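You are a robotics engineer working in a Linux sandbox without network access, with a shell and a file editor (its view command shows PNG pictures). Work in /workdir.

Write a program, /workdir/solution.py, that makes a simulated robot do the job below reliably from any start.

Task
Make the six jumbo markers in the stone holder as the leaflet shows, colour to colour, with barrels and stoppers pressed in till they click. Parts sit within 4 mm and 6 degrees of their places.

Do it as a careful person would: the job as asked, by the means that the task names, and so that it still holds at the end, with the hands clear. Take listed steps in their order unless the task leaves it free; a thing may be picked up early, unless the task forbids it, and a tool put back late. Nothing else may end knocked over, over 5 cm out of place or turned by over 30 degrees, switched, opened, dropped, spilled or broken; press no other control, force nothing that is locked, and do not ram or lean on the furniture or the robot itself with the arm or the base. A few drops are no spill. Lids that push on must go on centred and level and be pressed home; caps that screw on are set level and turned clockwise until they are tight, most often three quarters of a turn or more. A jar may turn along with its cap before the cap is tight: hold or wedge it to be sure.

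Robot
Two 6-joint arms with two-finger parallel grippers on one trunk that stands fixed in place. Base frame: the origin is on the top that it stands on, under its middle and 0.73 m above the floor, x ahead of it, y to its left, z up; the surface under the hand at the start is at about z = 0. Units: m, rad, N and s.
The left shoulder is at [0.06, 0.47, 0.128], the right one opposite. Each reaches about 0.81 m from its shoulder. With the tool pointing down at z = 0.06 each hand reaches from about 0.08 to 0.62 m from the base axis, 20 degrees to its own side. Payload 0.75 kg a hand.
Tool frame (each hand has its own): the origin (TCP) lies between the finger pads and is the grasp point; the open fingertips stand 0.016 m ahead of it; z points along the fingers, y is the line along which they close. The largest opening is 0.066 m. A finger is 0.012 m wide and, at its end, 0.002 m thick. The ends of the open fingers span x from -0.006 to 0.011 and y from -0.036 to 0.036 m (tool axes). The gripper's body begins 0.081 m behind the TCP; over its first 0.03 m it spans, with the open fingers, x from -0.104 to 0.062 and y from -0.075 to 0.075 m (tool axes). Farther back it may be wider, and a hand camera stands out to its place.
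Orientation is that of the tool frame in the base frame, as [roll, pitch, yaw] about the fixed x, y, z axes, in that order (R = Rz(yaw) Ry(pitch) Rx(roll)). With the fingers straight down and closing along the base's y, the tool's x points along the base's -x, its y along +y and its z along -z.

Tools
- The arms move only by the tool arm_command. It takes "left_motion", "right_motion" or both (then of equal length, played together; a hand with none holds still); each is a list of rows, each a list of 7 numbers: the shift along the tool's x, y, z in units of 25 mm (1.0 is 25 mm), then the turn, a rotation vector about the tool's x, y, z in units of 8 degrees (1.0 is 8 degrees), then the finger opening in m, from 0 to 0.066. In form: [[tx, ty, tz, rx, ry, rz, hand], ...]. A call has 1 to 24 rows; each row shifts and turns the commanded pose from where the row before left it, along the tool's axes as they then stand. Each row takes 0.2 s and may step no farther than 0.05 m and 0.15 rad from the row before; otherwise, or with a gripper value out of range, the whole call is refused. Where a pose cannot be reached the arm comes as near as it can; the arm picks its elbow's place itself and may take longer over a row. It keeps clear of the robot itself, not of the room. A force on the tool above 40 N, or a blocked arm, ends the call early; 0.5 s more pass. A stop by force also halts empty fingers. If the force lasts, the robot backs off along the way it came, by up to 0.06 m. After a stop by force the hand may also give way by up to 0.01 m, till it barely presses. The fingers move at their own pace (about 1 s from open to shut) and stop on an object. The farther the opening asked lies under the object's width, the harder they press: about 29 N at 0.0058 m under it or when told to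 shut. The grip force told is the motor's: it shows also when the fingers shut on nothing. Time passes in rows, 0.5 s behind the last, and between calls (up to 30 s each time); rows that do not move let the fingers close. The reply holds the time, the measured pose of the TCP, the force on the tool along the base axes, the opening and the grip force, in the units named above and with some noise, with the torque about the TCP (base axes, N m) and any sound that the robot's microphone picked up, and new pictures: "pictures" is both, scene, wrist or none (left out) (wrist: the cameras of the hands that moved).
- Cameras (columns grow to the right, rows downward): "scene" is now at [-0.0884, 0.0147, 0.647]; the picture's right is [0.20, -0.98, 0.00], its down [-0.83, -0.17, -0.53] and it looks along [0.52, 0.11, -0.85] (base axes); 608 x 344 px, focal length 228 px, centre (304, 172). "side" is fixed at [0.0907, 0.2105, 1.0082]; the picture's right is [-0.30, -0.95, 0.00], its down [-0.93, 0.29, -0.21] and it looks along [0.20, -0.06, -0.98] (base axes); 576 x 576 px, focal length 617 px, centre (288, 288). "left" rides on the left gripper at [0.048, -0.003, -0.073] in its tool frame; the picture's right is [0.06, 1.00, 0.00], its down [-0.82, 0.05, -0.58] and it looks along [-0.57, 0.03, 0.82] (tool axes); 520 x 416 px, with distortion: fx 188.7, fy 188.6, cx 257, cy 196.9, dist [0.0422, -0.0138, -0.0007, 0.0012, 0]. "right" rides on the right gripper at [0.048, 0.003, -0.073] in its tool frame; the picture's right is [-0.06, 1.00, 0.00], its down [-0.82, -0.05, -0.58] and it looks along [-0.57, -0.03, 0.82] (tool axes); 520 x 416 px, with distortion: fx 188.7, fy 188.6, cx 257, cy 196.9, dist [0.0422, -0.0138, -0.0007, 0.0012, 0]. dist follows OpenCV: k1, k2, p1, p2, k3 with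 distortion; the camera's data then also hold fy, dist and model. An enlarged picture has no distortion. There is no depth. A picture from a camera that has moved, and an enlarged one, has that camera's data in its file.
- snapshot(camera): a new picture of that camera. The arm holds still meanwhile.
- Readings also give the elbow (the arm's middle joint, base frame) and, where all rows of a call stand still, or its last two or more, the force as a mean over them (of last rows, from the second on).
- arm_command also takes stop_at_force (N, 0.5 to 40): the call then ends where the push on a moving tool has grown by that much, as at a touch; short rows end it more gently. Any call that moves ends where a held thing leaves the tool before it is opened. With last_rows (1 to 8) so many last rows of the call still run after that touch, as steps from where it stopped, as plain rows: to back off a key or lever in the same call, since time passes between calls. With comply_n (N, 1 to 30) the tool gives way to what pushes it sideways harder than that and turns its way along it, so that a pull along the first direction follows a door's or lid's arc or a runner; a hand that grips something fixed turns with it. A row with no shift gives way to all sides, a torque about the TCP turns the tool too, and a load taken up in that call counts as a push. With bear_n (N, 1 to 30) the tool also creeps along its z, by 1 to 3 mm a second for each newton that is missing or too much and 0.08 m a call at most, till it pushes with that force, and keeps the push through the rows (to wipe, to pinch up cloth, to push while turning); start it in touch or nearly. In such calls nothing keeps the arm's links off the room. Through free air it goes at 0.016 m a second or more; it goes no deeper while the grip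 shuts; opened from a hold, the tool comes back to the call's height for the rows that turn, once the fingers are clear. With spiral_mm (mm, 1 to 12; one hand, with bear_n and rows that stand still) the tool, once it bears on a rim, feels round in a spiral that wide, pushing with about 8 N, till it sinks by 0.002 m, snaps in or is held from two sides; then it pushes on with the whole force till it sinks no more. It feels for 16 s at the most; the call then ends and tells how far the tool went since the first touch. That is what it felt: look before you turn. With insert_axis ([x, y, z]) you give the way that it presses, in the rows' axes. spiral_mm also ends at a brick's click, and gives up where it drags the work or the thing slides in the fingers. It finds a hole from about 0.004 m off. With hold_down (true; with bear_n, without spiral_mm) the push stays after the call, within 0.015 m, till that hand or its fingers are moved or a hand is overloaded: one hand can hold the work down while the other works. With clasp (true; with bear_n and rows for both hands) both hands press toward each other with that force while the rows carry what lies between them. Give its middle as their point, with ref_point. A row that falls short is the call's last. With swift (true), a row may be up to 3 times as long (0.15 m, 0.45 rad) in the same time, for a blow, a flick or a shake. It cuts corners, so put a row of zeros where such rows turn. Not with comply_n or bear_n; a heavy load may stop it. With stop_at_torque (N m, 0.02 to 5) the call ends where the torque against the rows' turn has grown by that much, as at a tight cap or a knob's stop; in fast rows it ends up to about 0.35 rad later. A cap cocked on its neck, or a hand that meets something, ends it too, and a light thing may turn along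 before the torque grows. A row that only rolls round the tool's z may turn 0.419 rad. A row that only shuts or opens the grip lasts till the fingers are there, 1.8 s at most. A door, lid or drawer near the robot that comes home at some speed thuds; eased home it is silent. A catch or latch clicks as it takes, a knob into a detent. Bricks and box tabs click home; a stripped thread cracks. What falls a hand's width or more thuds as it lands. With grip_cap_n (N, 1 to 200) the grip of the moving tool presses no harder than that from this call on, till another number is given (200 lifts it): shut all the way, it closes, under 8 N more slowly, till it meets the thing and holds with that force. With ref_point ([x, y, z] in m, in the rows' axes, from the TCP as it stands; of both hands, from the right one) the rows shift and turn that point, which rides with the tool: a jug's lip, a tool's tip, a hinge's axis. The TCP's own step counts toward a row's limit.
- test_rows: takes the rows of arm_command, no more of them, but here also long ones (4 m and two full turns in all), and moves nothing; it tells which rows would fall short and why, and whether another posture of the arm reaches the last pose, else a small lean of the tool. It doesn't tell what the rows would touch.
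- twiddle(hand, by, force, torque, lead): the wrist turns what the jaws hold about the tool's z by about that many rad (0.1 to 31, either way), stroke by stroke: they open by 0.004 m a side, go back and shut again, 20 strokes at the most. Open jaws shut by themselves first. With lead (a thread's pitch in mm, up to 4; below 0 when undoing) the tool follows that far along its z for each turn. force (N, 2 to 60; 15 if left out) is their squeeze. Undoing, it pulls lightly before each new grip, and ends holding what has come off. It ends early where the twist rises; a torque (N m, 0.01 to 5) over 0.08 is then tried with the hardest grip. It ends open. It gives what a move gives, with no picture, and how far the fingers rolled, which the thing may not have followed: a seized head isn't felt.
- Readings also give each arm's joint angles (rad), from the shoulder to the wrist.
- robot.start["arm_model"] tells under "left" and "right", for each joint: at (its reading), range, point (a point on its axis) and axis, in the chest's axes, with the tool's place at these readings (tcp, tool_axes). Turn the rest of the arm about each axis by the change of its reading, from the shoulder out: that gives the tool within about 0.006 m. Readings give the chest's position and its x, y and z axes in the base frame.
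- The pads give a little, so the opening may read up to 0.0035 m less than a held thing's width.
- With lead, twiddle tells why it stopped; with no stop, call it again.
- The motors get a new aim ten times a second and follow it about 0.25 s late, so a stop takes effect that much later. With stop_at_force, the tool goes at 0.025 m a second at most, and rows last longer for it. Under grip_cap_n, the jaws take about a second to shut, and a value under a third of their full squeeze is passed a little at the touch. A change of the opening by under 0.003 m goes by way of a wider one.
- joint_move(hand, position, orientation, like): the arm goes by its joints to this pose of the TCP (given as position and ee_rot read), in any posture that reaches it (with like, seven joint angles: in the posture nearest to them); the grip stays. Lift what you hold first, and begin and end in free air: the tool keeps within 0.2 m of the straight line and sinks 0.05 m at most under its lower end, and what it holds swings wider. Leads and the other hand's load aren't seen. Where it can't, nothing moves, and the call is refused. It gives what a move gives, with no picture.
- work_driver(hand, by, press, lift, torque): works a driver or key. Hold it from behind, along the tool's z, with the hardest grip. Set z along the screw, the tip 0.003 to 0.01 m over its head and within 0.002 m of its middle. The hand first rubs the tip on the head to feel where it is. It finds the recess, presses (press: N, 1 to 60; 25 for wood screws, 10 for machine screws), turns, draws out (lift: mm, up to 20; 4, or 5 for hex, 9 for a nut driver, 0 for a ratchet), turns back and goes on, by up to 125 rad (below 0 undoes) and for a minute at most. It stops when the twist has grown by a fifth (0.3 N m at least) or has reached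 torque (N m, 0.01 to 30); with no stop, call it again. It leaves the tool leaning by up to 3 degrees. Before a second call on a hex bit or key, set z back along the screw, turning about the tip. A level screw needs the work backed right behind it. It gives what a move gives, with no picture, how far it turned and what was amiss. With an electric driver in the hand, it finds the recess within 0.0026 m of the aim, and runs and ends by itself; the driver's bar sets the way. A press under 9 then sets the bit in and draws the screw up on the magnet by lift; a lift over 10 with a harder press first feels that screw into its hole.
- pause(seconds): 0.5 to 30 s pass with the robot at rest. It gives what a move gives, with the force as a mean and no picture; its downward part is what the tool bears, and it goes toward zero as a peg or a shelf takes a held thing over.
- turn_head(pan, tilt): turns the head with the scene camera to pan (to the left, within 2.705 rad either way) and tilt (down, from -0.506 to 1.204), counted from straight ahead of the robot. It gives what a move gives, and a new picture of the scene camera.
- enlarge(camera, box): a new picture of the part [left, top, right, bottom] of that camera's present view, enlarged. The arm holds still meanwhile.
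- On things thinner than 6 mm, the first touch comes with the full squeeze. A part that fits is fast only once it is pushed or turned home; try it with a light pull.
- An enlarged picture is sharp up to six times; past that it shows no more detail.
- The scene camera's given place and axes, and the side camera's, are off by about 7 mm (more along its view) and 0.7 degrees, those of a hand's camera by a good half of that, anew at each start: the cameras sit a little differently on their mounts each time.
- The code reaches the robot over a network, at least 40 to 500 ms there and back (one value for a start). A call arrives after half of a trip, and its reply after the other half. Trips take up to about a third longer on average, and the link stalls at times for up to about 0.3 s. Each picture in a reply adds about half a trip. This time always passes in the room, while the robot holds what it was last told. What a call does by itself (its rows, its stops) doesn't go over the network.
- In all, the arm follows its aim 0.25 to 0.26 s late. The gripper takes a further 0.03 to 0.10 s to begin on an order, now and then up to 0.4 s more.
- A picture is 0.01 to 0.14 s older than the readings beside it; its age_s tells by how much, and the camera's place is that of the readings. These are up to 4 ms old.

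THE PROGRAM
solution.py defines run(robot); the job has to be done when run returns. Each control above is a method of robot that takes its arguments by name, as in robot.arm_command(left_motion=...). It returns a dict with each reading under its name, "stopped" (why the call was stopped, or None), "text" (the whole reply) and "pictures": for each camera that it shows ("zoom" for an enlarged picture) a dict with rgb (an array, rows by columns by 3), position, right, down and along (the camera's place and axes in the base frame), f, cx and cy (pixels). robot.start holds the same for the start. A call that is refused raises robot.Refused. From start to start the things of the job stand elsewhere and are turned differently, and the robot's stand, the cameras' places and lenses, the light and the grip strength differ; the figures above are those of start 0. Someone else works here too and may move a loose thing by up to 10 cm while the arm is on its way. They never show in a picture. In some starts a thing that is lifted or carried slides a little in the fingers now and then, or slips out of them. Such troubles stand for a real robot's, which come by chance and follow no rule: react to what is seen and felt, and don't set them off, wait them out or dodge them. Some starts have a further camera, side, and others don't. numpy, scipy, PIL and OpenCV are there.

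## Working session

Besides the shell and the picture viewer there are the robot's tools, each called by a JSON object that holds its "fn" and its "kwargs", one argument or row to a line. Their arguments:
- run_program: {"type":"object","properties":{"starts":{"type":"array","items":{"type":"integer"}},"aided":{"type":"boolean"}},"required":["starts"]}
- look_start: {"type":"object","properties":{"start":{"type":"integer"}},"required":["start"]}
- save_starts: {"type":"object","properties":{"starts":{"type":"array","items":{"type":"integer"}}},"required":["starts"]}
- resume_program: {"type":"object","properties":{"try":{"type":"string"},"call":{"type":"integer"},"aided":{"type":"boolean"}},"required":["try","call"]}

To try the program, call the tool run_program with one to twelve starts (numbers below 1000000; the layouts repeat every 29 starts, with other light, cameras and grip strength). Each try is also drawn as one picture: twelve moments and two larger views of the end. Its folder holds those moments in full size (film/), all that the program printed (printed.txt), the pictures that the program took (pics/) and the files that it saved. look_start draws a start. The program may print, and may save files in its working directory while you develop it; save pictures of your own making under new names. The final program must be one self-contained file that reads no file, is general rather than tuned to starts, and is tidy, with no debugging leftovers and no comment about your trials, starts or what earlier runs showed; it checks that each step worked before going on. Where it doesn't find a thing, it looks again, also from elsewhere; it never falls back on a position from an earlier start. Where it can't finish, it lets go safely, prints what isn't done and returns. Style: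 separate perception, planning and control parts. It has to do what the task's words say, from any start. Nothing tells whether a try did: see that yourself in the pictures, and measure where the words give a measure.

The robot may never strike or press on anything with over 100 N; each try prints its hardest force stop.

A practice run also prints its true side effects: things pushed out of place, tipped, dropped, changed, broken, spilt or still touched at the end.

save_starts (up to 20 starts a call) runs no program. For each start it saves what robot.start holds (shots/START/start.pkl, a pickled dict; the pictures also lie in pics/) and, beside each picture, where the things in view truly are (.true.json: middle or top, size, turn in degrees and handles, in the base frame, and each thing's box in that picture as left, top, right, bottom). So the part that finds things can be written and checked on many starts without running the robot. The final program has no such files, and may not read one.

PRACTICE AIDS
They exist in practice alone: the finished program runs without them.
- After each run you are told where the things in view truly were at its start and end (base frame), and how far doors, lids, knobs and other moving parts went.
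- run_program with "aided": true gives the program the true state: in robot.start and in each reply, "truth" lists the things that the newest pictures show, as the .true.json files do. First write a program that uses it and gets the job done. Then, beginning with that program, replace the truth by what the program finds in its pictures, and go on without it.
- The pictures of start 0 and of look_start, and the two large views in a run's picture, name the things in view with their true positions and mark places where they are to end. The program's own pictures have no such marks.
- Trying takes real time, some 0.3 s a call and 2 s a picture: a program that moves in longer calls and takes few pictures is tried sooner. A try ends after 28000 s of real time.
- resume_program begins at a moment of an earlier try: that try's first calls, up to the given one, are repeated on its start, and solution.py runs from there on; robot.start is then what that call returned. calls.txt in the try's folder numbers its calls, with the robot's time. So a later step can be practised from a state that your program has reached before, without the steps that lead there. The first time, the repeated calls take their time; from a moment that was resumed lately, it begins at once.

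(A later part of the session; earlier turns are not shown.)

```bash
cd /workdir && wc -l src/*.py && grep -n "fallen\|\.fall(" src/*.py
```

```text
    96 src/a_geom.py
   221 src/b_model.py
   386 src/c_vision.py
   249 src/d1_survey.py
   180 src/d2_eye.py
   365 src/e_plan.py
   133 src/f_arm.py
   269 src/g_hand.py
   176 src/h_job.py
  2075 total
src/b_model.py:97:    fallen: bool = False  # if so, it may have come to rest any way up
src/b_model.py:125:        self.fallen = True
src/d1_survey.py:195:        usual = 0.0 if part.fallen else np.interp(pose.axis[2], (-1, 0, 1), (-0.2, 0.0, 0.1))
src/g_hand.py:53:            self.held.fall(self.arm.grip.p)
src/g_hand.py:266:        part.fall(spot)
```

```bash
cd /workdir && cat dev/build.sh && cat src/a_geom.py src/b_model.py
```

```text
#!/bin/bash
# usage: build.sh        -> final program (DEV lines stripped);  build.sh dev [extra files] -> with tracing
cd /workdir
if [ "$1" = dev ]; then shift; cat src/*.py dev/dbg.py "$@" > solution.py; else cat src/*.py | grep -v '# DEV$' > solution.py; fi
python3 -m py_compile solution.py && wc -l solution.py
"""Make six jumbo markers in the stone holder: all barrels, then the ink cores, then the stoppers.

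Perception finds the things with the head's camera and measures them closely with the hands' cameras.
Planning chooses the arm, the grasp and the way. Control moves the arms and checks each step.
"""
from contextlib import suppress
from dataclasses import dataclass

import cv2
import numpy as np
from scipy.optimize import linear_sum_assignment
from scipy.spatial.transform import Rotation

# ======================================================================================
# Geometry
# ======================================================================================

UP = np.array([0.0, 0.0, 1.0])
LEVEL = np.array([1.0, 1.0, 0.0])
norm = np.linalg.norm


def unit(v):
    return v / np.maximum(norm(v, axis=-1, keepdims=True), 1e-12)


def turn(rotvec):
    """The rotation matrix of a rotation vector, or of each of many."""
    return Rotation.from_rotvec(rotvec).as_matrix()


def rotvec_of(matrix):
    return Rotation.from_matrix(matrix).as_rotvec()


def angle_between(a, b):
    return np.arctan2(norm(np.cross(a, b)), a @ b)


def turn_onto(a, b):
    """The smallest rotation that takes direction a to direction b."""
    return turn(unit(np.cross(a, b)) * angle_between(a, b))


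def attitude(axis):
    """A rotation with this z axis and a level y axis."""
    heading, tilt = np.arctan2(axis[1], axis[0]), np.arctan2(norm(axis[:2]), axis[2])
    return Rotation.from_euler("ZY", [heading, tilt]).as_matrix()


def lattice(*spans_and_steps):
    """Grid points about the origin, with a (span, step) for each dimension."""
    axes = [np.arange(-round(span / step), round(span / step) + 1) * step for span, step in spans_and_steps]
    return np.stack(np.meshgrid(*axes, indexing="ij"), -1).reshape(-1, len(axes))


class Pose:
    """A rigid transform, or a stack of them: position p and rotation R."""

    def __init__(self, p=(0.0, 0.0, 0.0), R=None):
        self.p = np.array(p, float)
        self.R = np.eye(3) if R is None else np.array(R, float)

    def __matmul__(self, other):
        return Pose(self(other.p), self.R @ other.R)

    def __call__(self, points):
        return np.einsum("...ij,...j->...i", self.R, points) + self.p

    def __getitem__(self, which):
        return Pose(self.p[which], self.R[which])

    def inverse(self):
        back = Pose(R=self.R.swapaxes(-1, -2))
        return Pose(-back(self.p), back.R)

    def shifted(self, shift):
        p = self.p + shift
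        return Pose(p, np.broadcast_to(self.R, p.shape + (3,)))

    def turned(self, R, about):
        return Pose(about + R @ (self.p - about), R @ self.R)

    @property
    def axis(self):
        return self.R[..., 2]

    @property
    def yaw(self):
        return np.arctan2(self.R[1, 0], self.R[0, 0])


def on_table(x, y, yaw=0.0):
    return Pose((x, y, 0.0), turn(UP * yaw))


# ======================================================================================
# The things of the job
# ======================================================================================

COLOURS = ("red", "orange", "yellow", "green", "blue", "purple")
DARK, PALE = 6, 7  # kinds of outline beside the six paints: darker inside, greyer inside
OWN = -1           # stands for the paint of the part itself

MIDDLE = np.array([0.25, 0.0, 0.0])        # of the table between the arms
TIP = 0.016                                # how far the fingertips stand ahead of the grip's origin
PINCH = np.array([0.0, 0.0, TIP - 0.004])  # where the pads meet a part's axis, in the grip's frame


class Trouble(Exception):
    """A step did not go as planned."""


@dataclass(frozen=True)
class Piece:
    """A convex solid of revolution: (radius, height) corners from the top down."""
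    corners: tuple
    look: int = OWN
    ends: tuple = (True, True)  # whether its top and bottom rims show as outlines


@dataclass(frozen=True)
class Shape:
    """A part's form and how it is handled. Heights are counted from its top."""
    name: str
    length: float
    radius: float
    pieces: tuple
    bore: float = 0.0
    pinches: tuple = (0.0,)  # how far under its top the fingers may take it, the best first
    entry: float = 0.0       # how deep its tip is led into the part below
    clicks: int = 0          # if it clicks in: how many clicks its marker has then given

    @property
    def tip(self):
        return -self.length * UP


CAP = Shape("cap", 0.012, 0.0119, (Piece(((0.0119, 0.0), (0.0119, -0.012))),), bore=0.0069)
BARREL = Shape("barrel", 0.130, 0.0095, (
    Piece(((0.0095, 0.0), (0.0095, -0.100))),
    Piece(((0.0065, -0.100), (0.0065, -0.114), (0.004, -0.1215)), PALE, (False, False))),
    bore=0.0069, pinches=(0.016, 0.055, 0.08), entry=0.030, clicks=1)
CORE = Shape("ink core", 0.085, 0.006, (
    Piece(((0.0045, 0.0), (0.0059, -0.0016), (0.0059, -0.022))),
    Piece(((0.0061, -0.022), (0.0061, -0.063)), PALE, (False, True)),
    Piece(((0.0059, -0.063), (0.0059, -0.0834), (0.0045, -0.085)))),
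    pinches=(0.016, 0.034), entry=0.036)
STOPPER = Shape("stopper", 0.021, 0.0095, (
    Piece(((0.008, 0.0), (0.0095, -0.0015), (0.0095, -0.012))),
    Piece(((0.0064, -0.012), (0.0064, -0.0196), (0.0053, -0.021)), OWN, (False, True))),
    pinches=(0.005,), entry=0.009, clicks=2)

GOES_INTO = {BARREL: CAP, CORE: BARREL, STOPPER: BARREL}
FITTED_TOP = {CAP: 0.041, BARREL: 0.141, CORE: 0.130, STOPPER: 0.153}
RACKED_TOP = {BARREL: 0.136, CORE: 0.089}
FOOT = 0.015  # a part leans about a point so deep in its hole


@dataclass(eq=False)
class Block:
    """The holder or a rack: a box on the table with a grid of holes in its top."""
    name: str
    size: tuple
    holes: np.ndarray
    hole_radius: float
    rim: float   # the height at which its parts come out of their holes
    play: float  # how far they tend to lean
    pose: Pose = None

    def hole(self, index, height=None):
        return self.pose(np.r_[self.holes[index], self.size[2] if height is None else height])

    def covers(self, points, margin=0.0):
        return (abs(self.pose.inverse()(points)[..., :2]) < np.array(self.size[:2]) / 2 + margin).all(-1)

    def leaning(self, points):
        """How points on its parts move when each of them leans, about x and then about y."""
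        levers = points[:, None] - self.pose(np.c_[self.holes, np.full(len(self.holes), self.rim - FOOT)])
        levers *= ((norm(levers * LEVEL, axis=2) < 0.016) & (levers[..., 2] > FOOT + 0.0005))[..., None]
        return self.play * np.hstack([np.cross(axis, levers) for axis in np.eye(3)[:2]]).swapaxes(1, 2)


@dataclass(eq=False)
class Part:
    """A cap, barrel, core or stopper. Its pose is that of its top, with z up along it."""
    shape: Shape
    colour: int
    block: Block = None   # the block that it stands in; without one, local is in the world's frame
    hole: int = None
    local: Pose = None    # None while it is held, is inside its barrel or has not been found
    fitted: bool = False
    fallen: bool = False  # if so, it may have come to rest any way up
    last_seen: tuple = tuple(MIDDLE)
    not_at: tuple = ()    # spots where it was thought to be and could not be had
    failed_moves: tuple = ()
    vain_searches: int = 0

    @property
    def name(self):
        return f"{COLOURS[self.colour]} {self.shape.name}"

    @property
    def pose(self):
        return self.block.pose @ self.local if self.block else self.local

    @property
    def upright(self):
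        return abs(self.pose.axis[2]) > 0.9

    def put(self, pose, block=None, hole=None):
        self.block, self.hole = block, hole
        self.local = block.pose.inverse() @ pose if block else pose

    def lose(self, spot):
        self.put(None)
        self.fitted, self.last_seen = False, spot

    def fall(self, spot):
        self.lose(spot)
        self.fallen = True

    def doubt_place(self):
        middle = self.pose(self.shape.tip / 2)
        self.not_at += (middle,)
        self.lose(middle)

    def stand_in(self, block, hole, top):
        self.block, self.hole, self.local = block, hole, Pose(np.r_[block.holes[hole], top])


@dataclass
class Seat:
    """A place to set a part: its pose when the fingers let go, and how deep it is then in a hole."""
    pose: Pose
    depth: float = 0.0
    block: Block = None
    hole: int = None
    host: Part = None     # the cap or barrel that it goes into


def grid(columns, rows, pitch):
    return np.array([((i - (columns - 1) / 2) * pitch, (j - (rows - 1) / 2) * pitch)
                     for j in range(rows) for i in range(columns)])


def resting(shape, spot, axis):
    """The pose of a part that stands or lies with its middle over this spot of a level surface."""
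    height = shape.length / 2 if abs(axis[2]) > 0.5 else shape.radius
    return Pose(spot + height * UP + shape.length / 2 * axis, attitude(axis))


def level_directions(count):
    angles = np.arange(count) * 2 * np.pi / count
    return np.c_[np.cos(angles), np.sin(angles), np.zeros(count)]


class World:
    """What is known of where everything is, in the frame in which the head's camera sees it."""

    def __init__(self):
        self.holder = Block("holder", (0.27, 0.08, 0.029), grid(6, 1, 0.042), 0.0, FITTED_TOP[CAP], 0.015)
        self.racks = {CORE: Block("core rack", (0.150, 0.196, 0.026), grid(3, 4, 0.048), 0.0074, 0.026, 0.015),
                      BARREL: Block("barrel rack", (0.150, 0.100, 0.036), grid(3, 2, 0.048), 0.0074, 0.036, 0.006)}
        self.parts = {(shape, colour): Part(shape, colour, fitted=shape is CAP)
                      for shape in (CAP, BARREL, CORE, STOPPER) for colour in range(6)}
        for colour in range(6):
            self.parts[CAP, colour].stand_in(self.holder, colour, FITTED_TOP[CAP])
        self.leaflet = None                 # the two ends of its foot
        self.bare_spots = np.zeros((0, 3))  # where the table shows with nothing on it

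    def blocks(self):
        return [block for block in (self.holder, *self.racks.values()) if block.pose]

    def located(self):
        return [part for part in self.parts.values() if part.local and (not part.block or part.block.pose)]

    def block_beside(self, spot, within=0.06):
        return min((block for block in self.blocks() if block.covers(spot, within)),
                   key=lambda block: norm(spot - block.pose.p), default=None)

    def with_parts(self, block):
        return [block] + [part for part in self.located() if part.block is block]

    def free_holes(self, block):
        taken = {part.hole for part in self.located() if part.block is block}
        return [i for i in range(len(block.holes)) if i not in taken]

    def behind_leaflet(self, points):
        if self.leaflet is None:
            return np.zeros(points.shape[:-1], bool)
        left, right = self.leaflet
        along = (points - right) @ (left - right) / norm(left - right) ** 2
        return (abs(along - 0.5) < 0.53) & ((points - right) @ unit(np.cross(left - right, UP)) > 0.02)

    def host(self, part):
        return self.parts[GOES_INTO[part.shape], part.colour]

    def is_due(self, part):
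        """Whether a part has yet to be fitted and all before it in its marker has been."""
        before = self.parts[CORE, part.colour] if part.shape is STOPPER else self.host(part)
        return before.fitted and not part.fitted

    def final_seat(self, part):
        host, shape = self.host(part), part.shape
        return Seat(host.pose.shifted((shape.length - shape.entry) * host.pose.axis),
                    shape.entry, self.holder, part.colour, host)

    def rack_seats(self, part):
        rack = self.racks.get(part.shape)
        if not rack or not rack.pose:
            return []
        top = RACKED_TOP[part.shape] + 0.003
        return [Seat(Pose(rack.hole(i, top)), rack.size[2] + part.shape.length - top, rack, i)
                for i in self.free_holes(rack)]
```

```bash
cd /workdir && cat src/c_vision.py
```

```text
# ======================================================================================
# Perception: fitting outlines to pictures
# ======================================================================================

# Colours as shares of red, green and blue. Shade and sheen move a paint along the line to the table's wood.
WOOD = np.array([0.43, 0.34, 0.23], np.float32)
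PAINTS = np.array([(0.76, 0.14, 0.10), (0.66, 0.29, 0.05), (0.53, 0.44, 0.03),
                   (0.19, 0.59, 0.22), (0.14, 0.26, 0.60), (0.37, 0.16, 0.47)], np.float32)
HUES = unit(PAINTS - WOOD)
NARROW = np.array([2.0, 2.0, 2.0, 0.7, 1.5, 1.0], np.float32)     # how much a step aside of that line counts
FAINTEST = np.array([0.13, 0.13, 0.11, 0.10, 0.22, 0.11], np.float32)  # the least tint of a painted pixel
EDGE_NOISE = 0.5  # pixels
EDGE_VOTES = 80   # neighbouring edge points err alike, so an outline counts as so many of them at most


def soft(x, width):
    return np.clip(x / width + 0.5, 0.0, 1.0)


def shares(rgb):
    return (rgb + 0.01 * WOOD) / (rgb.sum(-1, keepdims=True) + 0.01)


def tint(rgb, paint):
    """How far a colour lies from the wood's toward a paint's."""
    away = shares(rgb) - WOOD
    along = (away * HUES[paint]).sum(-1)
    return np.maximum(along - NARROW[paint] * np.sqrt(np.maximum((away ** 2).sum(-1) - along ** 2, 0.0)), -0.03)


def white_balanced(rgb):
    """The picture with the table's wood brought to its usual colour."""
    colours = shares(rgb[::6, ::6].reshape(-1, 3))
    wooden = colours[(norm(colours - WOOD, axis=1) < 0.085) & (rgb[::6, ::6].max(-1).ravel() > 0.25)]
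    return rgb * np.clip(WOOD / np.median(np.vstack([wooden, WOOD]), axis=0), 0.88, 1.12)


class View:
    """An undistorted picture, its camera as stated, and where it shows each paint and where it is dark."""

    def __init__(self, picture):
        self.rgb = white_balanced(picture["rgb"].astype(np.float32) / 255)
        self.height, self.width = self.rgb.shape[:2]
        self.f = picture["f"]
        self.centre = np.array([picture["cx"], picture["cy"]]) - 0.5
        axes = np.column_stack([picture["right"], picture["down"], picture["along"]])
        self.stated = Pose(picture["position"], Rotation.from_matrix(axes).as_matrix())
        self.smooth = cv2.GaussianBlur(self.rgb, (0, 0), 0.7)
        _, self.saturation, self.value = cv2.split(cv2.cvtColor(self.smooth, cv2.COLOR_RGB2HSV))
        layers = [soft(tint(self.smooth, paint) - FAINTEST[paint], 0.06) * soft(self.value - 0.055, 0.03)
                  for paint in range(6)]
        layers.append(soft(0.55 - self.value / np.median(self.value), 0.2))
        self.paints = np.array([cv2.blur(layer.astype(np.float32), (3, 3)) for layer in layers])
        self.masked = np.zeros(self.rgb.shape[:2], np.uint8)  # pixels that the fingers cover

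    def pixels(self, camera, points):
        local = (points - camera.p) @ camera.R
        return local[..., :2] / np.maximum(local[..., 2:], 1e-3) * self.f + self.centre

    def inside(self, pixels, margin=3):
        return ((pixels > margin) & (pixels < np.array([self.width, self.height]) - 1 - margin)).all(-1)

    def lookup(self, image, pixels, layer=None):
        column = np.clip(np.rint(pixels[..., 0]), 0, self.width - 1).astype(int)
        row = np.clip(np.rint(pixels[..., 1]), 0, self.height - 1).astype(int)
        return image[row, column] if layer is None else image[layer, row, column]

    def shows(self, camera, points):
        pixels = self.pixels(camera, points)
        ahead = (points - camera.p) @ camera.axis > 0.02
        return ahead & self.inside(pixels) & (self.lookup(self.masked, pixels) == 0)


class Outline:
    """Points on expected edges, with their tangents, outward directions and kinds."""

    def __init__(self, strokes=()):
        strokes = [s for s in strokes if len(s[0])]
        self.points, self.tangents, self.outward = (
            np.vstack([s[i] for s in strokes]) if strokes else np.zeros((0, 3)) for i in range(3))
        self.kinds = np.repeat([s[3] for s in strokes], [len(s[0]) for s in strokes]).astype(int)

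    def __len__(self):
        return len(self.points)

    def __getitem__(self, which):
        chosen = Outline()
        for name, values in vars(self).items():
            setattr(chosen, name, values[which])
        return chosen

    def moved(self, pose):
        moved = self[:]
        moved.points, moved.tangents, moved.outward = pose(self.points), self.tangents @ pose.R.T, self.outward @ pose.R.T
        return moved


def arc(centre, e1, e2, radius, start, end, count):
    angles = (start + (np.arange(count) + 0.5) / max(count, 1) * (end - start))[:, None]
    radial = np.cos(angles) * e1 + np.sin(angles) * e2
    return centre + radius * radial, np.cos(angles) * e2 - np.sin(angles) * e1, radial


def segment(a, b, outward, count):
    steps = ((np.arange(count) + 0.5) / max(count, 1))[:, None]
    return a + steps * (b - a), np.tile(unit(b - a), (count, 1)), np.tile(outward, (count, 1))


def part_strokes(part, pose, eye, f):
    """The silhouette of a part seen from eye, and the rim of its bore."""
    axis, toward = pose.axis, eye - pose.p
    eye_height = toward @ axis
    eye_radius = max(norm(toward - eye_height * axis), 1e-6)
    e1 = unit(toward - eye_height * axis)
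    e2 = np.cross(axis, e1)
    density = min(f / norm(toward) / 3.0, 900.0)
    strokes = []
    pieces = part.shape.pieces
    if part.shape is STOPPER and axis[2] > 0.9 and eye_height > 0 and norm(toward) < 0.35:
        # From close by, a standing stopper's plug is lost in its shade, and from steeply above, its side in sheen.
        pieces = [Piece(pieces[0].corners[:2 if eye_radius < 0.55 * eye_height else None])]
    for piece in pieces:
        kind = part.colour if piece.look == OWN else piece.look
        corners = piece.corners
        limits = [np.pi if eye_height > corners[0][1] else 0.0]  # each face shows up to this angle
        for (r0, z0), (r1, z1) in zip(corners, corners[1:]):
            slope = (r1 - r0) / (z0 - z1)
            limit = np.arccos(np.clip((r0 - slope * (eye_height - z0)) / eye_radius, -1, 1))
            limits.append(limit)
            if 0.2 < limit < np.pi - 0.2:
                seen = (z0 - z1) * eye_radius / norm(toward - axis * (z0 + z1) / 2)
                for side in (1, -1):
                    radial = np.cos(limit) * e1 + side * np.sin(limit) * e2
                    strokes.append((*segment(pose.p + r0 * radial + z0 * axis, pose.p + r1 * radial + z1 * axis,
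                                             radial, int(min(seen * density, 45))), kind))
        limits.append(np.pi if eye_height < corners[-1][1] else 0.0)
        for i, (radius, height) in enumerate(corners):
            if (i == 0 and not piece.ends[0]) or (i == len(corners) - 1 and not piece.ends[1]):
                continue
            count = int(round(abs(limits[i] - limits[i + 1]) * max(radius * density, 3.0)))
            for side in (1, -1):
                strokes.append((*arc(pose.p + height * axis, e1, side * e2, radius,
                                     limits[i], limits[i + 1], count), kind))
    if part.shape.bore and eye_height > 0.25 * eye_radius:
        count = max(12, int(2 * np.pi * part.shape.bore * density))
        strokes.append((*arc(pose.p, e1, e2, part.shape.bore, 0, 2 * np.pi, count), DARK))
    return strokes


def block_strokes(block, free_holes, eye):
    """The far edges of the grey holder, or a wooden rack's empty holes and the top edges of its shaded sides."""
    pose, wooden = block.pose, block.hole_radius > 0
    strokes = [(*arc(block.hole(i), pose.R[:, 0], pose.R[:, 1], block.hole_radius, 0, 2 * np.pi, 16), DARK)
               for i in free_holes if wooden]
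    corners = pose(np.array([(-1, -1, 2), (1, -1, 2), (1, 1, 2), (-1, 1, 2)]) * block.size / 2)
    for a, b in zip(corners, np.roll(corners, -1, 0)):
        outward = unit(np.cross(b - a, UP))
        if wooden and (eye - a) @ outward > 0.35 * (eye - a)[2]:
            strokes.append((*segment(a, b, -outward, int(norm(b - a) / 0.006)), DARK))
        elif not wooden and (eye - a) @ outward < 0:
            strokes.append((*segment(a, b, outward, int(norm(b - a) / 0.005)), PALE))
    return strokes


def finger_strokes(opening):
    """The edges of both fingertips in the grip's frame."""
    strokes = []
    for side in (-1, 1):
        near, far, back, outer, outer_back = (
            np.array([x, side * (opening / 2 + y), TIP + z]) for x, y, z in (
                (0.0048, 0.0, 0.0), (-0.0048, 0.0, 0.0), (-0.0130, 0.0022, -0.02),
                (0.0048, 0.0015, 0.0), (0.0085, 0.0108, -0.02)))
        inward = np.array([0.0, -side, 0.0])
        strokes += [(*segment(near, far, inward, 12), DARK), (*segment(far, back, inward, 20), DARK),
                    (*segment(outer, outer_back, UP - inward, 24), DARK)]
    return strokes


def mask_fingers(view, mount, opening):
    """Mark the pixels that the fingers cover; mount is the camera's pose in the grip's frame."""
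    for side in (-1, 1):
        corners = np.array([(x, side * (opening / 2 + y), TIP + z) for x, y, z in (
            (0.006, -0.001, 0.001), (-0.006, -0.001, 0.001), (0.006, 0.003, 0.001), (-0.03, 0.003, -0.06),
            (0.017, 0.032, -0.055), (0.017, 0.09, -0.055), (-0.03, 0.09, -0.06))])
        cv2.fillConvexPoly(view.masked, cv2.convexHull(view.pixels(mount, corners).astype(np.int32)), 1)


def hidden(points, eye, solids, blocks=(), swell=0.0):
    """Which points lie behind or within the blocks or the (shape, pose) solids, swollen by so much."""
    covered = np.zeros(len(points), bool)
    for shape, pose in solids:
        start = (eye - pose.p) @ pose.R
        rays = (points - eye) @ pose.R
        for piece in shape.pieces:
            radius = max(r for r, _ in piece.corners) - 0.0004 + swell
            top, bottom = piece.corners[0][1] - 0.0015 + swell, piece.corners[-1][1] + 0.001 - swell
            a = np.maximum((rays[:, :2] ** 2).sum(1), 1e-12)
            b = rays[:, :2] @ start[:2]
            root = np.sqrt(np.maximum(b * b - a * (start[:2] @ start[:2] - radius ** 2), 0.0))
            levels = (np.array([[top], [bottom]]) - start[2]) / (rays[:, 2] + 1e-12)
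            enter = np.maximum((-b - root) / a, levels.min(0))
            leave = np.minimum((-b + root) / a, levels.max(0))
            covered |= (enter < leave) & (enter < 1.0) & (leave > 0.0)
    for block in blocks:
        half = np.array(block.size) / 2
        start = (eye - block.pose.p) @ block.pose.R - UP * half[2]
        rays = (points - eye) @ block.pose.R + 1e-12
        faces = np.array([(half - 0.0005 - start) / rays, (0.0005 - half - start) / rays])
        enter, leave = faces.min(0).max(1), faces.max(0).min(1)
        covered |= (enter < leave) & (enter < 1.0) & (leave > 0.0)
    return covered


def sample(image, pixels):
    pixels = pixels.astype(np.float32)
    return cv2.remap(image, pixels[..., 0], pixels[..., 1], cv2.INTER_LINEAR, borderMode=cv2.BORDER_REPLICATE)


def find_edges(view, camera, outline, reach):
    """Search across each outline point for its edge: the pixel found, the normal and whether it was found."""
    expected = view.pixels(camera, outline.points)
    along = view.pixels(camera, outline.points + 1e-4 * outline.tangents) - expected
    normals = np.c_[-along[:, 1], along[:, 0]] / (norm(along, axis=1, keepdims=True) + 1e-12)
    outward = view.pixels(camera, outline.points + 1e-4 * outline.outward) - expected
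    normals *= np.where((normals * outward).sum(1, keepdims=True) < 0, -1.0, 1.0)
    offsets = np.arange(-reach - 5, reach + 5.01, 0.5)
    rungs = expected[:, None] + offsets[None, :, None] * normals[:, None]
    colours, smooth = sample(view.rgb, rungs), sample(view.smooth, rungs)
    _, saturation, value = cv2.split(cv2.cvtColor(smooth, cv2.COLOR_RGB2HSV))
    kinds = outline.kinds[:, None]
    painted = tint(smooth, np.minimum(kinds, 5)) * soft(value - 0.045, 0.03)
    likeness = np.select([kinds == DARK, kinds == PALE], [-np.log(value + 0.05) / 0.35, -saturation / 0.35], painted / 0.08)

    middle = np.arange(10, len(offsets) - 10)
    before, after = colours[:, middle - 2], colours[:, middle + 2]
    contrast = norm(after - before, axis=2) / (norm(after + before, axis=2) / 2 + 0.08)
    fitting = np.maximum(likeness[:, middle - 5], likeness[:, middle - 10]) - likeness[:, middle + 5]
    score = np.minimum(fitting, 1) * (fitting > 0.4) * contrast * np.exp(-0.5 * (offsets[middle] / reach) ** 2)
    best = middle[score.argmax(1)]

    rows, window = np.arange(len(best))[:, None], best[:, None] + np.arange(-4, 5)
    profile = colours[rows, window]
    slopes = np.einsum("ijk,ik->ij", np.diff(profile, axis=1), profile[:, -1] - profile[:, 0])
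    slopes = np.maximum(slopes - 0.15 * slopes.max(1, keepdims=True), 0)
    shift = offsets[best] + slopes @ (np.arange(-4, 4) + 0.5) * 0.5 / (slopes.sum(1) + 1e-9)
    found = expected + shift[:, None] * normals
    return found, normals, (score.max(1) > 0.04) & view.inside(found)


@dataclass
class Fit:
    """A camera pose that lays an outline on a picture's edges."""
    camera: Pose
    outline: Outline
    matched: np.ndarray      # per outline point: its edge was found where the pose puts it

    def count(self):
        return int(self.matched.sum())

    def share(self):
        return self.count() / max(len(self.outline), 1)

    def merit(self):
        """The share, made less where it rests on few points."""
        return self.count() / (len(self.outline) + 6)

    def worth(self):
        """The points that match, less most of those that do not."""
        return self.count() - 0.7 * (len(self.outline) - self.count())


def rigid(points):
    return np.zeros((len(points), 3, 0))


def fit_camera(view, camera, outline_from, slack, reaches, pivot=None, prior=None, play=rigid):
    """Move the camera until outline_from(camera) lies on the picture's edges, sought within each reach in turn.

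    slack is how far (m, then rad about the pivot) the result is expected to lie from the prior pose.
    play(points) gives further ways in which the points may have moved, each by as much as is to be expected.
    """
    prior = prior or camera
    pivot = camera.p if pivot is None else pivot
    played = np.zeros(play(np.zeros((1, 3))).shape[2])
    stiffness = np.r_[1.0 / np.repeat(slack, 6 // len(slack)) ** 2, np.ones(len(played))]
    for reach in reaches:
        outline = outline_from(camera)
        if len(outline) < 8:
            return Fit(camera, outline, np.zeros(len(outline), bool))
        ways = play(outline.points)
        outline.points = outline.points + ways @ played
        found, normals, valid = find_edges(view, camera, outline, reach)
        for _ in range(4):
            misses = ((found - view.pixels(camera, outline.points)) * normals).sum(1)
            local = (outline.points - camera.p) @ camera.R
            gradient = np.c_[normals, -(normals * local[:, :2]).sum(1) / local[:, 2]] * view.f / local[:, 2:]
            gradient = gradient @ camera.R.T
            jacobian = np.c_[-gradient, np.cross(gradient, outline.points - pivot), np.einsum("ij,ijk->ik", gradient, ways)]
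            weights = valid / (1 + (misses / (0.3 * reach)) ** 2) * min(1.0, EDGE_VOTES / len(outline)) / EDGE_NOISE ** 2
            back = prior @ camera.inverse()
            pull = np.r_[back(pivot) - pivot, rotvec_of(back.R), -played]
            normal = jacobian.T @ (jacobian * weights[:, None]) + np.diag(stiffness)
            step = np.linalg.solve(normal, jacobian.T @ (weights * misses) + stiffness * pull)
            camera = camera.turned(turn(step[3:6]), pivot).shifted(step[:3])
            outline.points, played = outline.points + ways @ step[6:], played + step[6:]
    return Fit(camera, outline, valid & (np.abs(misses) < 1.0))


def best_shift(view, camera, outline, shifts, depth=0.003):
    """Of these shifts of an outline, the one that leaves most paint inside and least outside; and its score."""
    painted = outline.kinds < DARK
    outline = outline[painted if painted.any() else outline.kinds == DARK]
    outline = outline[::max(1, len(outline) // 100)]
    if not len(outline):
        return np.zeros(3), 0.0
    score = -0.2 * norm(shifts, axis=1)
    for sign in (1, -1):
        pixels = view.pixels(camera, (outline.points - sign * depth * outline.outward)[None] + shifts[:, None])
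        score += sign * (view.lookup(view.paints, pixels, outline.kinds[None]) * view.inside(pixels)).mean(1)
    return shifts[score.argmax()], score.max()


def solids_of(parts):
    return [(part.shape, part.pose) for part in parts]


def against_own_paint(eye, outline, parts, swell=0.0):
    """Which points of an outline have one of these parts, in their own colour, right behind them."""
    beyond = eye + 3 * (outline.points + 0.001 * outline.outward - eye)
    lost = np.zeros(len(outline), bool)
    for colour in set(outline.kinds):
        painted = outline.kinds == colour
        lost[painted] = hidden(beyond[painted], eye, solids_of(part for part in parts if part.colour == colour), swell=swell)
    return lost


def visible(view, camera, world, outline, but=None, also_hiding=()):
    """Which points of an outline the picture shows: not hidden, and not set against their own paint."""
    parts = [part for part in world.located() if part is not but]
    return (view.shows(camera, outline.points) & ~against_own_paint(camera.p, outline, parts)
            & ~hidden(outline.points, camera.p, solids_of(parts) + list(also_hiding), world.blocks()))


def world_outline(view, camera, world, things, also_hiding=()):
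    """The visible outline of these parts and blocks."""
    strokes = []
    for thing in things:
        if isinstance(thing, Block):
            strokes += block_strokes(thing, world.free_holes(thing), camera.p)
        elif view.inside(view.pixels(camera, thing.pose.p), -250):
            strokes += part_strokes(thing, thing.pose, camera.p, view.f)
    outline = Outline(strokes)
    outline = outline[view.shows(camera, outline.points)]
    return outline[visible(view, camera, world, outline, None, also_hiding)]


def part_outline(view, camera, part, pose):
    """A part's outline as far as it lies in the picture and the part itself does not hide it."""
    outline = Outline(part_strokes(part, pose, camera.p, view.f))
    return outline[view.inside(view.pixels(camera, outline.points))
                   & ~hidden(outline.points, camera.p, [(part.shape, pose)])]


def fit_mount(view, stated, opening):
    """The camera's pose in the grip's frame, from the fingertips in its picture."""
    outline = Outline(finger_strokes(opening))
    shifts = lattice((0.016, 0.001), (0.012, 0.001), (0.018, 0.002))
    light = np.log(view.value + 0.03)
    few = outline[::3]
    outside, inside = (view.lookup(light, view.pixels(stated, (few.points + d * few.outward)[None] - shifts[:, None]))
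                       for d in (0.001, -0.001))
    start = stated.shifted(shifts[np.argmax(np.clip(outside - inside, -1, 0.7).sum(1))])
    return fit_camera(view, start, lambda camera: outline[view.shows(camera, outline.points)],
                      (0.02, 0.002), (6, 4, 3, 2))


def fit_part(view, camera, part, pose, slack, pivot, shown):
    """Fit one part's pose, starting from pose, to those of its outline's points that shown(outline) lets through."""
    def outline_from(moved):
        outline = part_outline(view, moved, part, pose)
        return outline[shown(outline.moved(camera @ moved.inverse()))]

    reaches = np.clip(np.rint(np.array([0.003, 0.002, 0.001, 0.0, 0.0]) * view.f / norm(pose.p - camera.p)), 2, 10)
    fit = fit_camera(view, camera, outline_from, slack, reaches, pivot)
    moved = camera @ fit.camera.inverse() @ pose
    return Pose(moved.p, attitude(moved.axis)), fit
```

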